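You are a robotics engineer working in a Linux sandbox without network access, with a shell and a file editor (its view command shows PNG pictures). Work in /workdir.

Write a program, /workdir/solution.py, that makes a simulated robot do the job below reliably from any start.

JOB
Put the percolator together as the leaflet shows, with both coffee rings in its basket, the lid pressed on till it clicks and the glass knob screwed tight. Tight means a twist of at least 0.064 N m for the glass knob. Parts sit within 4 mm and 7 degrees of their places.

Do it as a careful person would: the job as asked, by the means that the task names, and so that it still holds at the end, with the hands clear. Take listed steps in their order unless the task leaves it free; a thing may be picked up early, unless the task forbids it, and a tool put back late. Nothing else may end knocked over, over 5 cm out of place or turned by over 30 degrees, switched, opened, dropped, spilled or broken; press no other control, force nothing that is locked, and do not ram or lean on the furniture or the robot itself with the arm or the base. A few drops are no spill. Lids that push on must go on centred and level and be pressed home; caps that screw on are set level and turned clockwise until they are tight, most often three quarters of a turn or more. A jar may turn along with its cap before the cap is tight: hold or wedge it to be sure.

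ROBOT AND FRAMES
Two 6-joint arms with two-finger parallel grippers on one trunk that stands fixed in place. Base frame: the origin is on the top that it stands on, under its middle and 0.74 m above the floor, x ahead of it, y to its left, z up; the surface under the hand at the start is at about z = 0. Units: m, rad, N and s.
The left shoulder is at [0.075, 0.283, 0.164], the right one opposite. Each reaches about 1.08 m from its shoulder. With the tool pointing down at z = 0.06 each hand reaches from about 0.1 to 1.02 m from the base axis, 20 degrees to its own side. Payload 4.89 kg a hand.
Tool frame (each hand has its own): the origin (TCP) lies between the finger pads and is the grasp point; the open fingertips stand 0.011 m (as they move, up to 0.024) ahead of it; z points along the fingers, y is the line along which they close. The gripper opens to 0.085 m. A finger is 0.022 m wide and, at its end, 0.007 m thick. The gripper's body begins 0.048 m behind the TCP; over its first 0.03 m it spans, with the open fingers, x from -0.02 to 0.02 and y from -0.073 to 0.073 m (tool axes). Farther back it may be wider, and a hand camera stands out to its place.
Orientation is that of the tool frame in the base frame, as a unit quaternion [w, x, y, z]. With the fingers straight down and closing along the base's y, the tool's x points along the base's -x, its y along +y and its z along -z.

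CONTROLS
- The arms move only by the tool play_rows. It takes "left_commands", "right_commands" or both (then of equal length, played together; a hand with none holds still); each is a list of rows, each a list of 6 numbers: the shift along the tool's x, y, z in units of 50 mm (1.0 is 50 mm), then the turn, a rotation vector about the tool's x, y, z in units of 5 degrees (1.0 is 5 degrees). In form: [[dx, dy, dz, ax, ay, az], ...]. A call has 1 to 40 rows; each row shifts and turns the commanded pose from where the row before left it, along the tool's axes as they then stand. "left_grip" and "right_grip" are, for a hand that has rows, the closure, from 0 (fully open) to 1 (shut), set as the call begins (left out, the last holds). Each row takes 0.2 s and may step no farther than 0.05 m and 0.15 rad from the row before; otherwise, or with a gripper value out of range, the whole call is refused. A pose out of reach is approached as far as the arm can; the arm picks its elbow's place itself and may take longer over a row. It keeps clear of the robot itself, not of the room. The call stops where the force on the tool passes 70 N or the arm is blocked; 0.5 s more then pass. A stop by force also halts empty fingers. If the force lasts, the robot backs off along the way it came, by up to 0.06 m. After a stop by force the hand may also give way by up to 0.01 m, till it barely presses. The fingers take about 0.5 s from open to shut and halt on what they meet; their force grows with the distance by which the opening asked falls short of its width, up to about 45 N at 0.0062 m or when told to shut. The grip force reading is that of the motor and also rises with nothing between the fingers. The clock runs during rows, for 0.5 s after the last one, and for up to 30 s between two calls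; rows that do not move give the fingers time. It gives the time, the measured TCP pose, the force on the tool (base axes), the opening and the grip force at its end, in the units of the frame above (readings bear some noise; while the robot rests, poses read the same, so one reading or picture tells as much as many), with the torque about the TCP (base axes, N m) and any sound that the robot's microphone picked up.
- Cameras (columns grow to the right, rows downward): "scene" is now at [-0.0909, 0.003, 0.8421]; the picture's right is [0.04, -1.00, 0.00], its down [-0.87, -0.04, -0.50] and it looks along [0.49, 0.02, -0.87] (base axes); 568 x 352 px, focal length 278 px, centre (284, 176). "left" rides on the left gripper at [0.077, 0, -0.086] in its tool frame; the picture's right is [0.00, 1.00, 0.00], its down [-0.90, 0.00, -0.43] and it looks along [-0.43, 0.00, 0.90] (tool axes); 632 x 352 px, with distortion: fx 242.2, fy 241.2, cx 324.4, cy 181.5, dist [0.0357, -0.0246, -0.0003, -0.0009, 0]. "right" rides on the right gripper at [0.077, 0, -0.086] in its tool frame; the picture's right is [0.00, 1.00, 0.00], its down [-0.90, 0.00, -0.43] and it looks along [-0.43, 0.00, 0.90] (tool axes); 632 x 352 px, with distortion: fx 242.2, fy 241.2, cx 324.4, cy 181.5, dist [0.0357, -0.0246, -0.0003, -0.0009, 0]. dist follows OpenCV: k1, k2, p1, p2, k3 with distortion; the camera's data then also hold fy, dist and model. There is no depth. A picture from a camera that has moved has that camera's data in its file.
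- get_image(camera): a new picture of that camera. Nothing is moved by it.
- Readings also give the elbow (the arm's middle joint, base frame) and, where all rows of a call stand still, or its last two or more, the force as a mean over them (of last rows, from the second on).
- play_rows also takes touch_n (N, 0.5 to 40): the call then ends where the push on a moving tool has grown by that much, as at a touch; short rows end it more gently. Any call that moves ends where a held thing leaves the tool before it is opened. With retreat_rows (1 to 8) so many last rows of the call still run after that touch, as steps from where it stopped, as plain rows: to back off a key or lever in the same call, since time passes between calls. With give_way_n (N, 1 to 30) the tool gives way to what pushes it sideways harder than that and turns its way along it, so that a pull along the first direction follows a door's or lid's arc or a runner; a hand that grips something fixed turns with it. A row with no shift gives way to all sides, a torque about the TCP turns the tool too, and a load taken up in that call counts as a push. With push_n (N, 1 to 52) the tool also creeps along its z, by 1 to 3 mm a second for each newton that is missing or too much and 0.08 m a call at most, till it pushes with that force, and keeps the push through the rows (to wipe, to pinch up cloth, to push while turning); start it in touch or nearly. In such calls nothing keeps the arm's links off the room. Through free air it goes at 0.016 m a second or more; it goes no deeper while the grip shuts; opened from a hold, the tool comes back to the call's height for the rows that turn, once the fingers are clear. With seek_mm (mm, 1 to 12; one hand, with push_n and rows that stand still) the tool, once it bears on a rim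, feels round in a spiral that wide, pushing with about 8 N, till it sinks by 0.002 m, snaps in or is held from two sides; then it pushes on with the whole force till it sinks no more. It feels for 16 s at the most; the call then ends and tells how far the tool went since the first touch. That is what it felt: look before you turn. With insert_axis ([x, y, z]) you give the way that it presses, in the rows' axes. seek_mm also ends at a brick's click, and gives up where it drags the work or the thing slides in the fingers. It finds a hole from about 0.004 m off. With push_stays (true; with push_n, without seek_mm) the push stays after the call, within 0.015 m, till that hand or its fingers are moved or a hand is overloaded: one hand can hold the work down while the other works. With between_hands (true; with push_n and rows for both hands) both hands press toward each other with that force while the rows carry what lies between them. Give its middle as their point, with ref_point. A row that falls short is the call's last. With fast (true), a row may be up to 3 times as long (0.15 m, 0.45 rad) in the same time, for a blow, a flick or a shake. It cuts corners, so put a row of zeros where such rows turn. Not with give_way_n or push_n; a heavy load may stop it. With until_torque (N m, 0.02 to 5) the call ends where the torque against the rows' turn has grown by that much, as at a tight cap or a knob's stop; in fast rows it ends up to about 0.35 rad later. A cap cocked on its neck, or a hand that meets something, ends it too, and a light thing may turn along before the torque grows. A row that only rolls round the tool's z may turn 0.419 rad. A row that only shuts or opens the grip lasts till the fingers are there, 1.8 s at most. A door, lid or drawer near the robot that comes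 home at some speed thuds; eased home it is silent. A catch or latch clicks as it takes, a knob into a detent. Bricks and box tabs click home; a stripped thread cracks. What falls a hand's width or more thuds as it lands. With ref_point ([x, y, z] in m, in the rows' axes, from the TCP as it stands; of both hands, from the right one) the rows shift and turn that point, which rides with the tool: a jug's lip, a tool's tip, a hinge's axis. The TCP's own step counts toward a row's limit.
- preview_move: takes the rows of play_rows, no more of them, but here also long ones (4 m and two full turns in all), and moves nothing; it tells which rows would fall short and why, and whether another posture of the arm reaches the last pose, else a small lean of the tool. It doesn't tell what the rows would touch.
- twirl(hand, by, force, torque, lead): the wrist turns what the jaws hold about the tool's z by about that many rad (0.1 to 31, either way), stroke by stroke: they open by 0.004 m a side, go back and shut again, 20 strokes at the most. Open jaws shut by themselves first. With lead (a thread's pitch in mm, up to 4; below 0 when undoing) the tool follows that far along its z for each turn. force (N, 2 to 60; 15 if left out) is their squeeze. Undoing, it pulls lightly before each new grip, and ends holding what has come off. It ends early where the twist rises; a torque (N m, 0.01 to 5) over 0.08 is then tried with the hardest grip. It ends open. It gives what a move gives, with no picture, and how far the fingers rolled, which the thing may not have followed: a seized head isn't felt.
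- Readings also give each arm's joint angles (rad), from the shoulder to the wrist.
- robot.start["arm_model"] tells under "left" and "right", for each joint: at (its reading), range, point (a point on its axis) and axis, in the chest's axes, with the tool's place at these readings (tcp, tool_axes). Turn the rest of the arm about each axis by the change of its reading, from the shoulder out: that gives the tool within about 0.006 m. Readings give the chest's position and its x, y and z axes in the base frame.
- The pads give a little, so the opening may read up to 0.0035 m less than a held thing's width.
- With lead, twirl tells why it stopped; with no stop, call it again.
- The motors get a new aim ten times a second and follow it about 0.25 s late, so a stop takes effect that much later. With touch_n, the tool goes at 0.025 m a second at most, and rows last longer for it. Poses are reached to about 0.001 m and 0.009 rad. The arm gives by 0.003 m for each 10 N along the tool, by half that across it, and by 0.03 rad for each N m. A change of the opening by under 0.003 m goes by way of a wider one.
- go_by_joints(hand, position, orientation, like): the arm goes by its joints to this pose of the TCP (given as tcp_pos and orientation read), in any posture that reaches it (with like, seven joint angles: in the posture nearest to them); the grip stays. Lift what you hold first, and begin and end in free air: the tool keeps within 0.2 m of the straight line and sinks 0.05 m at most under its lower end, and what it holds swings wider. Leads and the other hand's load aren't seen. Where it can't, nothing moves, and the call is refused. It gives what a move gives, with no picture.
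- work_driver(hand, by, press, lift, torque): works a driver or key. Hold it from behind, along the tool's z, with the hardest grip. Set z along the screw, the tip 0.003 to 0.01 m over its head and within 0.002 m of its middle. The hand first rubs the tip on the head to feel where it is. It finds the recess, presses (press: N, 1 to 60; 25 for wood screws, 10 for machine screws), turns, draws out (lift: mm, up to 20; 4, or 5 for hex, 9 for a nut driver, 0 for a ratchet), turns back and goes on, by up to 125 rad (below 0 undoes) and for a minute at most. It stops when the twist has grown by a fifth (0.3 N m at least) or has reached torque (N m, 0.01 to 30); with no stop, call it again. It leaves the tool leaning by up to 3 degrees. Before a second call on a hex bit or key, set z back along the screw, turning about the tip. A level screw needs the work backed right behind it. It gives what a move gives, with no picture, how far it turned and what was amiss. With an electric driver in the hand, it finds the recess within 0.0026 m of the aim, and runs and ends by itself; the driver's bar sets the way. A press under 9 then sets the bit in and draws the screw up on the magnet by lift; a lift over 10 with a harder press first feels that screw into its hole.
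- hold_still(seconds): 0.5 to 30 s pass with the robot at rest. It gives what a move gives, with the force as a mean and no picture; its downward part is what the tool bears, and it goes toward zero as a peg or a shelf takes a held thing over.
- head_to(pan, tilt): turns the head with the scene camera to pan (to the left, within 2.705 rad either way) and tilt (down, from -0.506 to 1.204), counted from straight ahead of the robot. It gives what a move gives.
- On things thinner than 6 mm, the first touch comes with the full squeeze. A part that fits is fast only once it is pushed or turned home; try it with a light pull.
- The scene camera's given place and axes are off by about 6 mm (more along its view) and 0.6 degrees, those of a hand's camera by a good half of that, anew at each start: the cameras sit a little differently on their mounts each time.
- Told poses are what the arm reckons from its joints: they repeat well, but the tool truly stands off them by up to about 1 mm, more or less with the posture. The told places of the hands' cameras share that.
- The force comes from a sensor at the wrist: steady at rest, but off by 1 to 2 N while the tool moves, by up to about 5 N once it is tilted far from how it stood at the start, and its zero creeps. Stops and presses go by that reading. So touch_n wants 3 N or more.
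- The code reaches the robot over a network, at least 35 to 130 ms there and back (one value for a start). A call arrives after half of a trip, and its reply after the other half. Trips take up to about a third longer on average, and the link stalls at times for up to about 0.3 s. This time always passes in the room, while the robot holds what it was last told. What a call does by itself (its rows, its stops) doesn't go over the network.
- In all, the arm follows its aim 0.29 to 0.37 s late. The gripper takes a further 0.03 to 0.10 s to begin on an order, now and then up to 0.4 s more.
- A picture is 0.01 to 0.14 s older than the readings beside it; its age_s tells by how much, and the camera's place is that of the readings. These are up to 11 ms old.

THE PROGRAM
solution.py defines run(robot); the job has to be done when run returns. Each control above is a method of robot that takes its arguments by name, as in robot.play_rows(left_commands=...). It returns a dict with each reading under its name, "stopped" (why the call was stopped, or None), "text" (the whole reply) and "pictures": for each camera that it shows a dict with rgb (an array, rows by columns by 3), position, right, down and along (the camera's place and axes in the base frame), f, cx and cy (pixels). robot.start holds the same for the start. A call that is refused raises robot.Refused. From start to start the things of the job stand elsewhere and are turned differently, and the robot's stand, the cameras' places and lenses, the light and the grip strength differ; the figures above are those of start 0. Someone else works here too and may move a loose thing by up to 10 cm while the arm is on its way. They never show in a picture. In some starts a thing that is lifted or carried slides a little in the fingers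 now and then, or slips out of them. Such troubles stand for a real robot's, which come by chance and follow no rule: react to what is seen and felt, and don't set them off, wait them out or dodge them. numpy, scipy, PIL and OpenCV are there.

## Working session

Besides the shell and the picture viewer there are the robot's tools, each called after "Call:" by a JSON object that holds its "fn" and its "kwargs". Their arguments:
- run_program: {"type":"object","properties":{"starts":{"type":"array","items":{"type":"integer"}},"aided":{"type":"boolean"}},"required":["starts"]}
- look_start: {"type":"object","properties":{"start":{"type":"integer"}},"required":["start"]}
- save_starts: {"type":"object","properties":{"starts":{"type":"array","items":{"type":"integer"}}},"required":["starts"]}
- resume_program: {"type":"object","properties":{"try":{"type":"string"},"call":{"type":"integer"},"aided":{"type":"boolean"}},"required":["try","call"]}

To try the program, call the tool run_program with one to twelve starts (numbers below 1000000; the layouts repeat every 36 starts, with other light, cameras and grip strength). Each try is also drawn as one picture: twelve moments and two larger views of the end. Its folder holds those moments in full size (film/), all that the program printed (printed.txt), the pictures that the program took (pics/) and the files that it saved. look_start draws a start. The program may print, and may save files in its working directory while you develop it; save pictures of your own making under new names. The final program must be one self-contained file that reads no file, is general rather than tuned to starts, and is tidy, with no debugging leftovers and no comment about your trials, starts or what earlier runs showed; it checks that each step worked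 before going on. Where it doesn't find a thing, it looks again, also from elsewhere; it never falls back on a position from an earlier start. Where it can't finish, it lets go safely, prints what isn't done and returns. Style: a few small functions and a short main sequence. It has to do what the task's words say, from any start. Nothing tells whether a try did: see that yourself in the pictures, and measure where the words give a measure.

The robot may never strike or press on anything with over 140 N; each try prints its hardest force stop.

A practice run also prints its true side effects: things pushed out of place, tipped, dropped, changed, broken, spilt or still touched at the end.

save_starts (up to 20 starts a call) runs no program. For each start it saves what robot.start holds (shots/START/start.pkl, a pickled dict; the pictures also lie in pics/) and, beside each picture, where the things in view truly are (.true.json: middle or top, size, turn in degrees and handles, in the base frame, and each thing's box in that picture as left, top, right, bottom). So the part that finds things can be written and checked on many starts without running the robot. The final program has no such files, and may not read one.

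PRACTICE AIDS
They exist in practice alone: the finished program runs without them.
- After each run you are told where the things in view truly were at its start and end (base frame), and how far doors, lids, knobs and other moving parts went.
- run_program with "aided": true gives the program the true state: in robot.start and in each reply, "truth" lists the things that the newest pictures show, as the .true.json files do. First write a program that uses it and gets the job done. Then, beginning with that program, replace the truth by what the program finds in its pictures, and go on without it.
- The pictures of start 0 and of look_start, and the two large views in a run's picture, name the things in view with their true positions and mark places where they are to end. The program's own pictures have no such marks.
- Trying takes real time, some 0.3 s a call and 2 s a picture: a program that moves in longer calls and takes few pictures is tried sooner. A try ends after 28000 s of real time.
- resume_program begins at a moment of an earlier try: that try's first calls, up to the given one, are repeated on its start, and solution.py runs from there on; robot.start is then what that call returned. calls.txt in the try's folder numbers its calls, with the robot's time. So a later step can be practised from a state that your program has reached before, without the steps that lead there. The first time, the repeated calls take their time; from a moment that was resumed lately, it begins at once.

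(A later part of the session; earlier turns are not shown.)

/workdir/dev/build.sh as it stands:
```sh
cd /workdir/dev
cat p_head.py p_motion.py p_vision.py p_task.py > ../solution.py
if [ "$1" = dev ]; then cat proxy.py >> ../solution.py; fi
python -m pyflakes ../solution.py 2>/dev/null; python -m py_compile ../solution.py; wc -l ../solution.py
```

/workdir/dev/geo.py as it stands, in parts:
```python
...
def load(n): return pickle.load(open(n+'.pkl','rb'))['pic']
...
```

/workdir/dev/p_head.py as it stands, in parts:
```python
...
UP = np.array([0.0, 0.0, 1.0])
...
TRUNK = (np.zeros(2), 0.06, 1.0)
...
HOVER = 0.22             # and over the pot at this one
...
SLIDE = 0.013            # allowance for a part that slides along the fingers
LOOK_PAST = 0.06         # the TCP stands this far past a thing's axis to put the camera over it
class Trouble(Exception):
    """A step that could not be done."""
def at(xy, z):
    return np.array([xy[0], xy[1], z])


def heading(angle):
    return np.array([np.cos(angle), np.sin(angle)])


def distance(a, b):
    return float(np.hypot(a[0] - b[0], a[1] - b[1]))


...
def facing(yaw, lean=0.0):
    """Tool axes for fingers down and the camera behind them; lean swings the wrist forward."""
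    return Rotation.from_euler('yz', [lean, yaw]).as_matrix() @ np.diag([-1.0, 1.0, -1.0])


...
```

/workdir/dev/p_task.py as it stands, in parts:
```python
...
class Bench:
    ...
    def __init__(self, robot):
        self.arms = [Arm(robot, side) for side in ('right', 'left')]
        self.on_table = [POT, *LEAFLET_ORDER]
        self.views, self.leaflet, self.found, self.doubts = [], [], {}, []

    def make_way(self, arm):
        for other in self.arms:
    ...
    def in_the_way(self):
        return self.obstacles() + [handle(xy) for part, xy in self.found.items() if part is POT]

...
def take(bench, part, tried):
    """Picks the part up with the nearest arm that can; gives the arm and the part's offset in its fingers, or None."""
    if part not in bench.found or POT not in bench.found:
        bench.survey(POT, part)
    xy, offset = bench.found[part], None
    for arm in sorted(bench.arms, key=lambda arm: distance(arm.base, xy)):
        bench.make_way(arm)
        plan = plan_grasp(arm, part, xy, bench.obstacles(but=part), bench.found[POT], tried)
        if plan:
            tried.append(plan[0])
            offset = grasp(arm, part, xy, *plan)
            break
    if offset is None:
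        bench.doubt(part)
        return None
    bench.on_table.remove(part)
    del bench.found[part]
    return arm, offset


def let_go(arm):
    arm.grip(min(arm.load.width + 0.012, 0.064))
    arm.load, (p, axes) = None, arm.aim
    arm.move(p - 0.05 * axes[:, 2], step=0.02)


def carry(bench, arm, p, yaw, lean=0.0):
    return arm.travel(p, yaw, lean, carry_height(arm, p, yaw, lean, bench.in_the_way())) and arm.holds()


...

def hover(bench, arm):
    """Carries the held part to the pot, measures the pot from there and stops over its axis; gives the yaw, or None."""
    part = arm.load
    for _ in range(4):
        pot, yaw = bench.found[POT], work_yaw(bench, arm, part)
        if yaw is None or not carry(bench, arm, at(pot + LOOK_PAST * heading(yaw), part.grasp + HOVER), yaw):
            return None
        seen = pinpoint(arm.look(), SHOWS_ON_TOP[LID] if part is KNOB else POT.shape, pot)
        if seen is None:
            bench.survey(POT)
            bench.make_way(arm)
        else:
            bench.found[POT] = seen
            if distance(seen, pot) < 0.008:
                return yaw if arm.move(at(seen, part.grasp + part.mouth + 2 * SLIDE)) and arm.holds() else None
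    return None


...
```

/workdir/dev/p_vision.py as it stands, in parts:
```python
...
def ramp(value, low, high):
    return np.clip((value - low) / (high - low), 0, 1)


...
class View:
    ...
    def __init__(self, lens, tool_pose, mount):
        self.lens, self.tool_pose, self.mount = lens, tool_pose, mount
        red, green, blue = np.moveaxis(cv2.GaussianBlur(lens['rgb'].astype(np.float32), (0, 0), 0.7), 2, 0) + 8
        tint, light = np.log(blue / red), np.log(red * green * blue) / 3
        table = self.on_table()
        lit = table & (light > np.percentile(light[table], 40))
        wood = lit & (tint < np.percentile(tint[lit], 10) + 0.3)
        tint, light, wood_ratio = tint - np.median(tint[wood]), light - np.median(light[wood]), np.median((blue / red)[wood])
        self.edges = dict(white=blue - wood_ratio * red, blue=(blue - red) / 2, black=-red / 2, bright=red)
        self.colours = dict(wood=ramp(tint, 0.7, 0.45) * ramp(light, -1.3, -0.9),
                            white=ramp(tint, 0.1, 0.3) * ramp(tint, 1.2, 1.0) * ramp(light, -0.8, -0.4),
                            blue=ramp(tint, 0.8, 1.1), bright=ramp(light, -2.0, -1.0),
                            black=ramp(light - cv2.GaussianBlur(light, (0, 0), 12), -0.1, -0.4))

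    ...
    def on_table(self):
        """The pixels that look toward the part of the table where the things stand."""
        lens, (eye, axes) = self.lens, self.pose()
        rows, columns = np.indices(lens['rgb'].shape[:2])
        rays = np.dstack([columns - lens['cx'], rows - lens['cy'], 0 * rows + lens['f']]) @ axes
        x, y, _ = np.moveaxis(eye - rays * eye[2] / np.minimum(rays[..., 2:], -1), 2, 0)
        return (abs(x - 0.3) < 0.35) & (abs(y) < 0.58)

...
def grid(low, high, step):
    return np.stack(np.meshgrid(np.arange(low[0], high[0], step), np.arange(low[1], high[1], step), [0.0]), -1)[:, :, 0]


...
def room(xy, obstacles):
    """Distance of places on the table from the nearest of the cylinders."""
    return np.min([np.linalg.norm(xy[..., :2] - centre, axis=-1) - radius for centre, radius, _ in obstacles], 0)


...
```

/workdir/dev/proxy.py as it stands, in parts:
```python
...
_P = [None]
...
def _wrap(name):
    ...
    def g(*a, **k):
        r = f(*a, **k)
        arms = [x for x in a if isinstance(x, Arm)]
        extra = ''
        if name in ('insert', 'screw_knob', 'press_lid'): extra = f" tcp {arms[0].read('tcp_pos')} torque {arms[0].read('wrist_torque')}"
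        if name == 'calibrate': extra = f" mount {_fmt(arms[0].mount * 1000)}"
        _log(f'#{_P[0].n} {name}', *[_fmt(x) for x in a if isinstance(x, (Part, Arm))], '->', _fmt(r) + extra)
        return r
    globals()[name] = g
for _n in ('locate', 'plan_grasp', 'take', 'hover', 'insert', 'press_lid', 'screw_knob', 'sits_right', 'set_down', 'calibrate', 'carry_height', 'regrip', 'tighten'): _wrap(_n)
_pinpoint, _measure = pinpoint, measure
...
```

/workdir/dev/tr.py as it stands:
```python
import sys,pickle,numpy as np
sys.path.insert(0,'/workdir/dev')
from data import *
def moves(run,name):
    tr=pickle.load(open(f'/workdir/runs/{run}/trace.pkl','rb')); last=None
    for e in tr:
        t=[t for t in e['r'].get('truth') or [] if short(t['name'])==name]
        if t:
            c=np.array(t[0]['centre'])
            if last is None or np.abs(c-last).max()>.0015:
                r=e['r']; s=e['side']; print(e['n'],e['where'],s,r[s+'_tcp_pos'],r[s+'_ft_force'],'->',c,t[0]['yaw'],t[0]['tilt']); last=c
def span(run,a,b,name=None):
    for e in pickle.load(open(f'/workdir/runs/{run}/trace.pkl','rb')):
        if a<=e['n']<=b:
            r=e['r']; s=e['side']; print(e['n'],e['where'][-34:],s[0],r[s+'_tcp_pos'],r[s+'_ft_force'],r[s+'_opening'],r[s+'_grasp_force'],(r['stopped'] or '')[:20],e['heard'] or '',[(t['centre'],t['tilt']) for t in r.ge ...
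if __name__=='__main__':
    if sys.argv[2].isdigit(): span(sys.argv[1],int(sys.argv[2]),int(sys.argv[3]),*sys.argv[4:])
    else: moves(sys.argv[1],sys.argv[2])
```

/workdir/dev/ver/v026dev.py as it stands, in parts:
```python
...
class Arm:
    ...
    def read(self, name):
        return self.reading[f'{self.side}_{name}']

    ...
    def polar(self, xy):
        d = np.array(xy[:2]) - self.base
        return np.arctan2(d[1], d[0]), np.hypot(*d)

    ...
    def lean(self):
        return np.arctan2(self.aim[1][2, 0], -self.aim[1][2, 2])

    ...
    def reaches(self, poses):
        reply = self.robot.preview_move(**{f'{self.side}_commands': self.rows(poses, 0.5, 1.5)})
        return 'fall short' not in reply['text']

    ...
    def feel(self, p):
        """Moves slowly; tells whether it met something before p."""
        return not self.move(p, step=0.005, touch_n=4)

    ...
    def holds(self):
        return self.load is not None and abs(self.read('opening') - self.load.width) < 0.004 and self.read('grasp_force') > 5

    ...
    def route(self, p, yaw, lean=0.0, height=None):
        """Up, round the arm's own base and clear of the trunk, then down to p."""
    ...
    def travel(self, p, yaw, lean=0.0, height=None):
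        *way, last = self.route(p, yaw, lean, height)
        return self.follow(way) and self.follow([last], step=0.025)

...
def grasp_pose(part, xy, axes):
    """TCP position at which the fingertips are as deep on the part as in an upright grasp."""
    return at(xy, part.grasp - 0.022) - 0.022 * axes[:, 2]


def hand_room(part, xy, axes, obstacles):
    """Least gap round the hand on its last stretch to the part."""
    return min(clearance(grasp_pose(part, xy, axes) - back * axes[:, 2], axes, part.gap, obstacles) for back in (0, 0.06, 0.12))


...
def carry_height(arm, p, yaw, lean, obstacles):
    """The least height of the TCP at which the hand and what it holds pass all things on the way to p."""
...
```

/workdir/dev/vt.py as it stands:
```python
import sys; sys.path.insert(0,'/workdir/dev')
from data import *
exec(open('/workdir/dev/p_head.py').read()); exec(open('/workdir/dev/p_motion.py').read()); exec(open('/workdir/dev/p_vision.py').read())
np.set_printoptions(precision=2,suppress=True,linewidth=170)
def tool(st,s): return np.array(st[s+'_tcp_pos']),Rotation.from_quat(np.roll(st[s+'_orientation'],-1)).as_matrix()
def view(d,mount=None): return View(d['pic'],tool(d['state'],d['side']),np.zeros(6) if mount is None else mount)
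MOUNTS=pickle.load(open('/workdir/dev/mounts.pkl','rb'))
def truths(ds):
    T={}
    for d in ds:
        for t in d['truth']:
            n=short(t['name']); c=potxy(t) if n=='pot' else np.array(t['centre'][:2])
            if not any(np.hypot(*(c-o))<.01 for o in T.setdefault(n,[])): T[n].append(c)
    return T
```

View /workdir/dev/v.png

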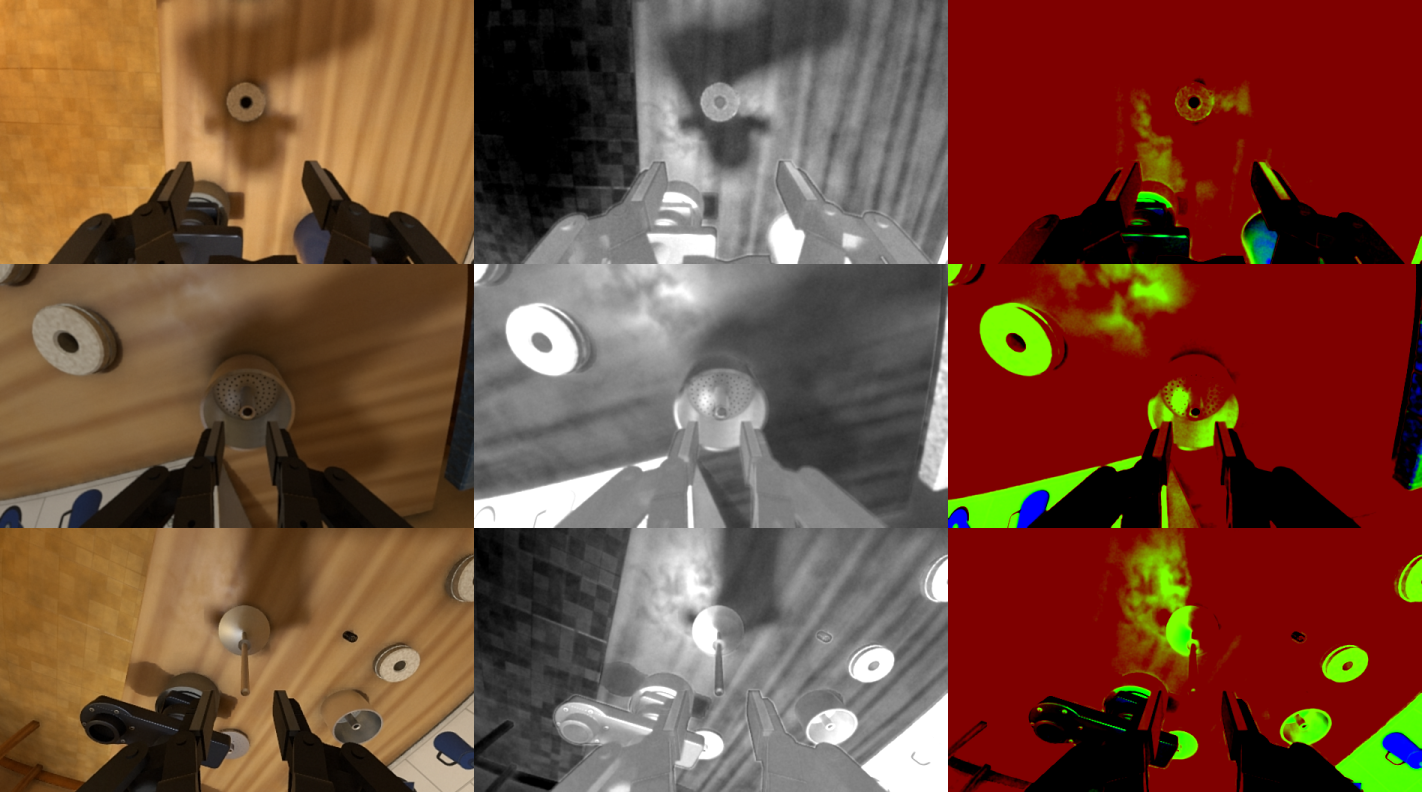

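```bash
cd /workdir && python - <<'E'
p='/workdir/dev/p_vision.py'; s=open(p).read()
old="white=ramp(tint, 0.1, 0.3) * ramp(tint, 1.2, 1.0) * ramp(light, -0.8, -0.4),"
assert old in s
s=s.replace(old,"white=ramp(tint - 0.4 * np.minimum(light, 0), 0.1, 0.3) * ramp(tint, 1.2, 1.0) * ramp(light, -0.9, -0.5),")
open(p,'w').write(s)
E
python dev/b2.py 022 025 026;echo; python dev/b1.py 022 025 026 | cut -c1-150
```

```text
pot [0.4  0.44 0.45 0.48] stem [0.32 0.52 0.55 0.55] spring [0.44 0.54 0.56 0.57] basket [0.47 0.5  0.57 0.59] first ring [0.69 0.73 0.76 0.76] second ring [0.59 0.6  0.71 0.72] spreader [0.81 0.81 0.81 0.82] lid [0.51 0.52 0.64 0.67] knob [0.36 0.4  0.41 0.42] 
stem 111 true [0.42, 0.42, 0.44, 0.45, 0.45, 0.46] med 0.64 start25:0105 false [0.18, 0.18, 0.17, 0.16, 0.16] start36:0105
spring 159 true [0.29, 0.39, 0.42, 0.42, 0.43, 0.44] med 0.62 start22:0135 false [0.48, 0.48, 0.47, 0.47, 0.47] start37:0168
basket 129 true [0.25, 0.35, 0.38, 0.43, 0.44, 0.49] med 0.70 start16:0164 false [0.22, 0.21, 0.18, 0.18, 0.17] start20:0188
ring 307 true [0.26, 0.26, 0.26, 0.27, 0.33, 0.41] med 0.65 start59:0298 false [0.3, 0.24, 0.21, 0.21, 0.21] start37:0252
spreader 147 true [0.26, 0.37, 0.42, 0.42, 0.44, 0.44] med 0.79 start47:0259 false [0.3, 0.26, 0.25, 0.25, 0.23] start47:0255
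lid 145 true [0.69, 0.7, 0.73, 0.75, 0.75, 0.75] med 0.85 start32:0338 false [0.06, 0.05, 0.05, 0.05, 0.05] start18:0391
knob 159 true [0.54, 0.55, 0.55, 0.56, 0.58, 0.58] med 0.76 start30:0337 false [0.39, 0.38, 0.36, 0.36, 0.32] start57:0440
```

```bash
cd /workdir && python - <<'E'
def sub(old,new):
    global s
    assert s.count(old)==1,old
    s=s.replace(old,new)
def between(a,b): return s[s.index(a):s.index(b)]
p='dev/p_task.py'; s=open(p).read()
sub("""        self.views, self.leaflet, self.found, self.doubts = [], [], {}, []
""","""        self.views, self.leaflet, self.found, self.doubts = [], [], {}, []
        self.helper = None      # an arm that does not reach the pot and hands parts on by way of the table
""")
sub("key=lambda arm: distance(arm.base, xy))","key=lambda arm: (arm is bench.helper, distance(arm.base, xy)))")
sub(between("def carry(","def hover("),'''def free_spots(bench, arm):
    """Places near the hand with room round them, from which an upright hand can take the held part to the pot."""
    spots = grid((0.12, -0.5), (0.48, 0.5), 0.02).reshape(-1, 3)[:, :2]
    cost = 10 * np.maximum(0.05 + arm.load.radius - room(spots, bench.in_the_way() + [(TRUNK[0], 0.13, 1.0)]), 0)
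    for user in bench.arms if arm is bench.helper else [arm]:
        cost += 20 * np.maximum(abs(np.linalg.norm(spots - user.base, axis=1) - 0.48) - 0.19, 0)
    return spots[np.argsort(cost + np.linalg.norm(spots - arm.aim[0][:2], axis=1))[:30]]


def set_down(bench, arm):
    """Stands the held part on a free spot, by the lowest way that there is."""
    part, (angle, _), lean, obstacles, ways = arm.load, arm.polar(arm.aim[0]), arm.lean(), bench.in_the_way(), []
    for xy in free_spots(bench, arm):
        yaw = arm.yaw() + arm.polar(xy)[0] - angle
        p = grasp_pose(part, xy, facing(yaw, lean))
        if hand_room(part, xy, facing(yaw, lean), obstacles) > 0.005:
            ways.append((carry_height(arm, p + 0.03 * UP, yaw, lean, obstacles), xy, p, yaw))
    for height, xy, p, yaw in sorted(ways, key=lambda way: way[0] > part.grasp + 0.1):
        if arm.holds() and arm.reaches(arm.route(p - SLIDE * UP, yaw, lean, height)):
            if arm.travel(p + 0.03 * UP, yaw, lean, height) and arm.feel(p - SLIDE * UP) and arm.holds():
                bench.found[part] = xy
                break
    if part not in bench.found and arm.holds():
        raise Trouble(f'no free spot for the {part.name}')
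    bench.on_table.append(part)
    let_go(arm)


''')
sub("""        if yaw is None or not carry(bench, arm, at(pot + LOOK_PAST * heading(yaw), part.grasp + HOVER), yaw):
            return None
""","""        if yaw is None:
            bench.helper = arm
            return None
        p = at(pot + LOOK_PAST * heading(yaw), part.grasp + HOVER)
        if not arm.travel(p, yaw, height=carry_height(arm, p, yaw, 0.0, bench.in_the_way())) or not arm.holds():
            return None
""")
open(p,'w').write(s)
p='dev/proxy.py'; s=open(p).read()
sub("'carry_height', ","")
sub("        if name == 'calibrate'","        if name == 'set_down': extra = f\" at {arms[0].read('tcp_pos')} top {max(e['r'][arms[0].side + '_tcp_pos'][2] for e in _P[0].trace if e['n'] > n0):.3f}\"\n        if name == 'calibrate'")
sub("        r = f(*a, **k)\n","        n0 = _P[0].n; r = f(*a, **k)\n")
open(p,'w').write(s)
E
sh dev/build.sh dev
python dev/tr.py 026_start40 359 363
```

```text
907 ../solution.py
359 fit_part[knob]>take>grasp>grip r [0.0831, -0.182, 0.0381] [0.5, -0.1, 1.0] 0.0312 24.7   []
360 fit_part[knob]>take>grasp>move r [0.0829, -0.1822, 0.0676] [1.2, 0.3, -0.4] 0.0312 24.5   []
363 t_part[knob]>set_down>carry>travel r [0.0991, -0.1655, 0.2585] [0.5, 0.1, 0.1] 0.0 18.5 stopped in row 8 (ri ['heard: thud'] []
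```

Call:
{"fn": "run_program", "kwargs": {"starts": [40,5,49,50,51,52,53,54,55,56,58,60], "aided": true}}

```text
start 40: the program ran to its end; ended at 733 s after 456 calls; force stops 0; side effects: none; picture: runs/027_start40/film.png
truly, at the start (base frame, m): percolator pot middle [0.294, -0.053, 0.08], turned -158.0 degrees; pump stem middle [0.307, 0.196, 0.084], turned -51.0 degrees; basket spring middle [0.388, 0.07, 0.01], turned -89.0 degrees; coffee basket middle [0.431, 0.157, 0.027], turned 90.0 degrees; coffee filter ring middle [0.304, 0.327, 0.011], turned -117.0 degrees; coffee filter ring middle [0.112, 0.171, 0.011], turned -6.0 degrees; spreader plate middle [0.249, -0.266, 0.011], turned 33.0 degrees; percolator lid middle [0.412, -0.302, 0.019], turned 49.0 degrees; glass knob middle [0.083, -0.188, 0.016], turned -175.0 degrees; percolator leaflet middle [0.67, -0.088, 0.133], turned -91.0 degrees
truly, at the end (base frame, m): percolator pot middle [0.295, -0.053, 0.08], turned -158.0 degrees; pump stem middle [0.309, -0.047, 0.088], turned -81.0 degrees; coffee basket middle [0.309, -0.047, 0.115], turned 58.0 degrees; coffee filter ring middle [0.309, -0.048, 0.125], turned -174.0 degrees; coffee filter ring middle [0.309, -0.048, 0.103], turned 44.0 degrees; spreader plate middle [0.308, -0.048, 0.147], turned 59.0 degrees; percolator lid middle [0.309, -0.048, 0.171], turned 84.0 degrees; glass knob middle [0.309, -0.048, 0.199], turned 177.0 degrees; percolator leaflet middle [0.67, -0.088, 0.133], turned -91.0 degrees
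The percolator is put together.

start 5: the program ran to its end; ended at 779 s after 443 calls; force stops 0; side effects: none; picture: runs/027_start5/film.png
truly, at the start (base frame, m): percolator pot middle [0.176, -0.119, 0.08], turned -159.0 degrees; pump stem middle [0.434, 0.001, 0.084], turned -149.0 degrees; basket spring middle [0.429, 0.313, 0.01], turned -138.0 degrees; coffee basket middle [0.295, 0.152, 0.027], turned -118.0 degrees; coffee filter ring middle [0.38, -0.162, 0.011], turned -77.0 degrees; coffee filter ring middle [0.093, 0.262, 0.011], turned 124.0 degrees; spreader plate middle [0.227, -0.293, 0.011], turned 2.0 degrees; percolator lid middle [0.367, -0.456, 0.019], turned -129.0 degrees; glass knob middle [0.417, -0.288, 0.016], turned 117.0 degrees; percolator leaflet middle [0.619, -0.035, 0.133], turned -94.0 degrees
truly, at the end (base frame, m): percolator pot middle [0.176, -0.118, 0.08], turned -160.0 degrees; pump stem middle [0.19, -0.113, 0.088], turned -176.0 degrees; coffee basket middle [0.191, -0.114, 0.115], turned -153.0 degrees; coffee filter ring middle [0.19, -0.113, 0.103], turned -74.0 degrees; coffee filter ring middle [0.19, -0.113, 0.125], turned 85.0 degrees; spreader plate middle [0.19, -0.113, 0.147], turned -34.0 degrees; percolator lid middle [0.19, -0.113, 0.171], turned -55.0 degrees; glass knob middle [0.19, -0.113, 0.199], turned 127.0 degrees
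The percolator is put together.

start 49: the program ran to its end; ended at 800 s after 460 calls; force stops 0; side effects: none; picture: runs/027_start49/film.png
truly, at the start (base frame, m): percolator pot middle [0.174, -0.058, 0.08], turned -86.0 degrees; pump stem middle [0.151, 0.178, 0.084], turned 77.0 degrees; basket spring middle [0.501, 0.266, 0.01], turned -177.0 degrees; coffee basket middle [0.251, 0.387, 0.027], turned 127.0 degrees; coffee filter ring middle [0.416, 0.068, 0.011], turned -64.0 degrees; coffee filter ring middle [0.358, 0.277, 0.011], turned -151.0 degrees; percolator lid middle [0.357, -0.158, 0.019], turned -92.0 degrees; glass knob middle [0.434, -0.331, 0.016], turned -167.0 degrees; percolator leaflet middle [0.651, -0.032, 0.133], turned -94.0 degrees
truly, at the end (base frame, m): percolator pot middle [0.173, -0.057, 0.08], turned -89.0 degrees; pump stem middle [0.174, -0.042, 0.088], turned 51.0 degrees; coffee basket middle [0.174, -0.042, 0.115], turned -44.0 degrees; coffee filter ring middle [0.174, -0.043, 0.103], turned -102.0 degrees; coffee filter ring middle [0.173, -0.043, 0.125], turned 151.0 degrees; spreader plate middle [0.173, -0.042, 0.147], turned -131.0 degrees; percolator lid middle [0.173, -0.042, 0.171], turned -63.0 degrees; glass knob middle [0.173, -0.042, 0.199], turned -141.0 degrees
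The percolator is put together.

start 50: the program ran to its end; ended at 737 s after 446 calls; force stops 0; side effects: none; picture: runs/027_start50/film.png
truly, at the start (base frame, m): percolator pot middle [0.216, 0.042, 0.08], turned 59.0 degrees; pump stem middle [0.191, 0.254, 0.084], turned 91.0 degrees; coffee basket middle [0.338, 0.263, 0.027], turned 26.0 degrees; coffee filter ring middle [0.408, 0.018, 0.011], turned 95.0 degrees; coffee filter ring middle [0.243, 0.443, 0.011], turned -149.0 degrees; spreader plate middle [0.398, -0.322, 0.011], turned 63.0 degrees; percolator lid middle [0.322, -0.168, 0.019], turned -108.0 degrees; glass knob middle [0.176, -0.166, 0.016], turned 62.0 degrees; percolator leaflet middle [0.624, 0.068, 0.133], turned -99.0 degrees
truly, at the end (base frame, m): percolator pot middle [0.217, 0.042, 0.08], turned 59.0 degrees; pump stem middle [0.21, 0.03, 0.088], turned 56.0 degrees; coffee basket middle [0.21, 0.029, 0.115], turned -19.0 degrees; coffee filter ring middle [0.211, 0.029, 0.125], turned 93.0 degrees; coffee filter ring middle [0.209, 0.029, 0.103], turned 94.0 degrees; spreader plate middle [0.21, 0.029, 0.147], turned 124.0 degrees; percolator lid middle [0.209, 0.03, 0.171], turned -77.0 degrees; glass knob middle [0.209, 0.03, 0.199], turned 50.0 degrees; percolator leaflet middle [0.624, 0.068, 0.133], turned -99.0 degrees
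The percolator is put together.

start 51: the program ran to its end; ended at 785 s after 446 calls; force stops 0; side effects: none; picture: runs/027_start51/film.png
truly, at the start (base frame, m): percolator pot middle [0.257, -0.02, 0.08], turned 161.0 degrees; pump stem middle [0.062, 0.161, 0.084], turned -51.0 degrees; coffee basket middle [0.271, 0.289, 0.027], turned -70.0 degrees; coffee filter ring middle [0.363, 0.117, 0.011], turned 1.0 degrees; coffee filter ring middle [0.366, 0.412, 0.011], turned 75.0 degrees; spreader plate middle [0.138, -0.281, 0.011], turned 51.0 degrees; percolator lid middle [0.36, -0.243, 0.019], turned 101.0 degrees; glass knob middle [0.416, -0.363, 0.016], turned -170.0 degrees; percolator leaflet middle [0.568, 0.103, 0.133], turned -92.0 degrees
truly, at the end (base frame, m): percolator pot middle [0.258, -0.019, 0.08], turned 161.0 degrees; pump stem middle [0.273, -0.025, 0.088], turned -51.0 degrees; coffee basket middle [0.273, -0.025, 0.115], turned -120.0 degrees; coffee filter ring middle [0.272, -0.024, 0.103], turned 51.0 degrees; coffee filter ring middle [0.272, -0.023, 0.125], turned 0.0 degrees; spreader plate middle [0.273, -0.024, 0.147], turned 60.0 degrees; percolator lid middle [0.272, -0.024, 0.171], turned 139.0 degrees; glass knob middle [0.272, -0.024, 0.199], turned -140.0 degrees; percolator leaflet middle [0.568, 0.103, 0.133], turned -92.0 degrees
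The percolator is put together.

start 52: the program ran to its end; ended at 687 s after 407 calls; force stops 0; side effects: none; picture: runs/027_start52/film.png
truly, at the start (base frame, m): percolator pot middle [0.183, -0.061, 0.08], turned -83.0 degrees; pump stem middle [0.105, 0.124, 0.084], turned 107.0 degrees; basket spring middle [0.328, 0.387, 0.01], turned 173.0 degrees; coffee basket middle [0.081, 0.234, 0.027], turned -179.0 degrees; coffee filter ring middle [0.295, 0.105, 0.011], turned -17.0 degrees; coffee filter ring middle [0.314, 0.309, 0.011], turned -175.0 degrees; spreader plate middle [0.186, -0.246, 0.011], turned -44.0 degrees; percolator lid middle [0.333, -0.353, 0.019], turned -173.0 degrees; glass knob middle [0.378, -0.104, 0.016], turned 148.0 degrees; percolator leaflet middle [0.596, 0.048, 0.133], turned -86.0 degrees
truly, at the end (base frame, m): percolator pot middle [0.183, -0.06, 0.08], turned -87.0 degrees; pump stem middle [0.183, -0.046, 0.088], turned 98.0 degrees; coffee basket middle [0.182, -0.046, 0.115], turned 163.0 degrees; coffee filter ring middle [0.182, -0.045, 0.125], turned -66.0 degrees; coffee filter ring middle [0.182, -0.045, 0.103], turned 118.0 degrees; spreader plate middle [0.182, -0.046, 0.147], turned 1.0 degrees; percolator lid middle [0.182, -0.045, 0.171], turned -110.0 degrees; glass knob middle [0.182, -0.045, 0.199], turned 144.0 degrees; percolator leaflet middle [0.596, 0.048, 0.133], turned -86.0 degrees
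The percolator is put together.

start 53: the program ran to its end; ended at 662 s after 405 calls; force stops 0; side effects: none; picture: runs/027_start53/film.png
truly, at the start (base frame, m): percolator pot middle [0.354, 0.043, 0.08], turned -92.0 degrees; pump stem middle [0.155, 0.023, 0.084], turned -95.0 degrees; coffee basket middle [0.301, 0.232, 0.027], turned -131.0 degrees; coffee filter ring middle [0.5, 0.462, 0.011], turned -160.0 degrees; coffee filter ring middle [0.186, 0.36, 0.011], turned -80.0 degrees; spreader plate middle [0.209, -0.107, 0.011], turned 162.0 degrees; percolator lid middle [0.348, -0.153, 0.019], turned 99.0 degrees; glass knob middle [0.429, -0.325, 0.016], turned -8.0 degrees; percolator leaflet middle [0.538, 0.169, 0.133], turned -89.0 degrees
truly, at the end (base frame, m): percolator pot middle [0.354, 0.044, 0.08], turned -92.0 degrees; pump stem middle [0.355, 0.058, 0.088], turned -73.0 degrees; coffee basket middle [0.355, 0.059, 0.115], turned -142.0 degrees; coffee filter ring middle [0.355, 0.059, 0.125], turned -142.0 degrees; coffee filter ring middle [0.355, 0.059, 0.103], turned -111.0 degrees; spreader plate middle [0.356, 0.059, 0.147], turned 165.0 degrees; percolator lid middle [0.355, 0.059, 0.171], turned 118.0 degrees; glass knob middle [0.355, 0.059, 0.199], turned 16.0 degrees; percolator leaflet middle [0.538, 0.169, 0.133], turned -89.0 degrees
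The percolator is put together.

start 54: the program ran to its end; ended at 868 s after 499 calls; force stops 0; side effects: none; picture: runs/027_start54/film.png
truly, at the start (base frame, m): percolator pot middle [0.161, -0.034, 0.08], turned 86.0 degrees; pump stem middle [0.075, 0.132, 0.084], turned -101.0 degrees; basket spring middle [0.221, 0.3, 0.01], turned -155.0 degrees; coffee basket middle [0.316, 0.353, 0.027], turned 131.0 degrees; coffee filter ring middle [0.364, -0.051, 0.011], turned -127.0 degrees; coffee filter ring middle [0.096, 0.263, 0.011], turned 94.0 degrees; spreader plate middle [0.189, -0.248, 0.011], turned -178.0 degrees; percolator lid middle [0.315, -0.283, 0.019], turned 79.0 degrees; glass knob middle [0.235, -0.43, 0.016], turned -116.0 degrees; percolator leaflet middle [0.531, 0.103, 0.133], turned -93.0 degrees
truly, at the end (base frame, m): percolator pot middle [0.162, -0.034, 0.08], turned 86.0 degrees; pump stem middle [0.161, -0.049, 0.088], turned -104.0 degrees; coffee basket middle [0.161, -0.048, 0.115], turned -16.0 degrees; coffee filter ring middle [0.161, -0.048, 0.103], turned -57.0 degrees; coffee filter ring middle [0.161, -0.048, 0.125], turned 78.0 degrees; spreader plate middle [0.161, -0.049, 0.147], turned -140.0 degrees; percolator lid middle [0.161, -0.049, 0.171], turned 127.0 degrees; glass knob middle [0.161, -0.049, 0.199], turned -16.0 degrees; percolator leaflet middle [0.531, 0.103, 0.133], turned -93.0 degrees
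The percolator is put together.

start 55: the program ran to its end; ended at 745 s after 465 calls; force stops 0; side effects: none; picture: runs/027_start55/film.png
truly, at the start (base frame, m): percolator pot middle [0.162, -0.059, 0.08], turned 83.0 degrees; pump stem middle [0.336, 0.051, 0.084], turned -134.0 degrees; coffee basket middle [0.462, 0.243, 0.027], turned -41.0 degrees; coffee filter ring middle [0.323, -0.081, 0.011], turned -53.0 degrees; coffee filter ring middle [0.302, 0.291, 0.011], turned 166.0 degrees; spreader plate middle [0.276, -0.301, 0.011], turned 3.0 degrees; percolator leaflet middle [0.617, -0.12, 0.133], turned -81.0 degrees
truly, at the end (base frame, m): percolator pot middle [0.163, -0.059, 0.08], turned 81.0 degrees; pump stem middle [0.161, -0.073, 0.088], turned -165.0 degrees; coffee basket middle [0.162, -0.074, 0.115], turned -107.0 degrees; coffee filter ring middle [0.161, -0.074, 0.103], turned -155.0 degrees; coffee filter ring middle [0.161, -0.074, 0.125], turned 101.0 degrees; spreader plate middle [0.161, -0.074, 0.147], turned 97.0 degrees; percolator lid middle [0.161, -0.074, 0.171], turned 48.0 degrees; glass knob middle [0.161, -0.074, 0.199], turned 164.0 degrees; percolator leaflet middle [0.617, -0.12, 0.133], turned -81.0 degrees
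The percolator is put together.

start 56: the program ran to its end; ended at 869 s after 481 calls; force stops 0; side effects: none; picture: runs/027_start56/film.png
truly, at the start (base frame, m): percolator pot middle [0.272, -0.13, 0.08], turned -168.0 degrees; pump stem middle [0.353, 0.103, 0.084], turned 167.0 degrees; coffee basket middle [0.16, 0.144, 0.027], turned 119.0 degrees; coffee filter ring middle [0.454, 0.183, 0.011], turned 11.0 degrees; coffee filter ring middle [0.341, 0.23, 0.011], turned 40.0 degrees; spreader plate middle [0.45, -0.112, 0.011], turned 153.0 degrees; percolator lid middle [0.357, -0.451, 0.019], turned 166.0 degrees; glass knob middle [0.223, -0.328, 0.016], turned -9.0 degrees; percolator leaflet middle [0.653, 0.025, 0.133], turned -92.0 degrees
truly, at the end (base frame, m): percolator pot middle [0.273, -0.13, 0.08], turned -170.0 degrees; pump stem middle [0.288, -0.127, 0.088], turned -162.0 degrees; coffee basket middle [0.288, -0.127, 0.115], turned 106.0 degrees; coffee filter ring middle [0.288, -0.127, 0.125], turned -29.0 degrees; coffee filter ring middle [0.288, -0.126, 0.103], turned 120.0 degrees; spreader plate middle [0.289, -0.126, 0.147], turned -53.0 degrees; percolator lid middle [0.288, -0.127, 0.171], turned -132.0 degrees; glass knob middle [0.288, -0.127, 0.199], turned 16.0 degrees
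The percolator is put together.

start 58: the program ran to its end; ended at 235 s after 143 calls; force stops 0; side effects: perk spring is still touched; picture: runs/027_start58/film.png
truly, at the start (base frame, m): percolator pot middle [0.304, -0.019, 0.08], turned -62.0 degrees; pump stem middle [0.194, 0.18, 0.084], turned 77.0 degrees; coffee basket middle [0.4, 0.259, 0.027], turned 98.0 degrees; coffee filter ring middle [0.416, 0.157, 0.011], turned 98.0 degrees; coffee filter ring middle [0.271, 0.459, 0.011], turned -92.0 degrees; spreader plate middle [0.124, -0.121, 0.011], turned 47.0 degrees; percolator lid middle [0.314, -0.349, 0.019], turned 1.0 degrees; percolator leaflet middle [0.578, 0.061, 0.133], turned -93.0 degrees
truly, at the end (base frame, m): percolator pot middle [0.304, -0.019, 0.08], turned -62.0 degrees; pump stem middle [0.298, -0.006, 0.088], turned 60.0 degrees; basket spring middle [0.013, 0.265, 0.04], turned 14.0 degrees; coffee basket middle [0.4, 0.259, 0.027], turned 98.0 degrees; coffee filter ring middle [0.416, 0.157, 0.011], turned 98.0 degrees; spreader plate middle [0.124, -0.121, 0.011], turned 47.0 degrees; percolator lid middle [0.314, -0.349, 0.019], turned 1.0 degrees
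Stopped: no free spot for the spring. Not in place: spring, basket, first ring, second ring, spreader, lid, knob
The left hand is not clear: no free spot for the spring

start 60: the program ran to its end; ended at 697 s after 417 calls; force stops 0; side effects: none; picture: runs/027_start60/film.png
truly, at the start (base frame, m): percolator pot middle [0.348, 0.074, 0.08], turned 167.0 degrees; pump stem middle [0.18, 0.085, 0.084], turned 87.0 degrees; basket spring middle [0.359, 0.235, 0.01], turned -23.0 degrees; coffee basket middle [0.469, 0.399, 0.027], turned 172.0 degrees; coffee filter ring middle [0.29, 0.229, 0.011], turned 58.0 degrees; coffee filter ring middle [0.358, 0.46, 0.011], turned -114.0 degrees; spreader plate middle [0.12, -0.055, 0.011], turned 24.0 degrees; percolator lid middle [0.344, -0.199, 0.019], turned 98.0 degrees; glass knob middle [0.052, -0.243, 0.016], turned 67.0 degrees; percolator leaflet middle [0.579, 0.021, 0.133], turned -89.0 degrees
truly, at the end (base frame, m): percolator pot middle [0.35, 0.074, 0.08], turned 164.0 degrees; pump stem middle [0.366, 0.069, 0.088], turned 100.0 degrees; coffee basket middle [0.365, 0.069, 0.115], turned 120.0 degrees; coffee filter ring middle [0.365, 0.07, 0.125], turned 110.0 degrees; coffee filter ring middle [0.364, 0.07, 0.103], turned 179.0 degrees; spreader plate middle [0.365, 0.069, 0.147], turned 5.0 degrees; percolator lid middle [0.365, 0.07, 0.171], turned 123.0 degrees; glass knob middle [0.365, 0.07, 0.199], turned 32.0 degrees; percolator leaflet middle [0.579, 0.021, 0.133], turned -89.0 degrees
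The percolator is put together.
```

```bash
cd /workdir; wc -l dev/p_*.py; cat dev/build.sh
```

```text
  106 dev/p_head.py
  188 dev/p_motion.py
  328 dev/p_task.py
  199 dev/p_vision.py
  821 total
cd /workdir/dev
cat p_head.py p_motion.py p_vision.py p_task.py > ../solution.py
if [ "$1" = dev ]; then cat proxy.py >> ../solution.py; fi
python -m pyflakes ../solution.py 2>/dev/null; python -m py_compile ../solution.py; wc -l ../solution.py
```

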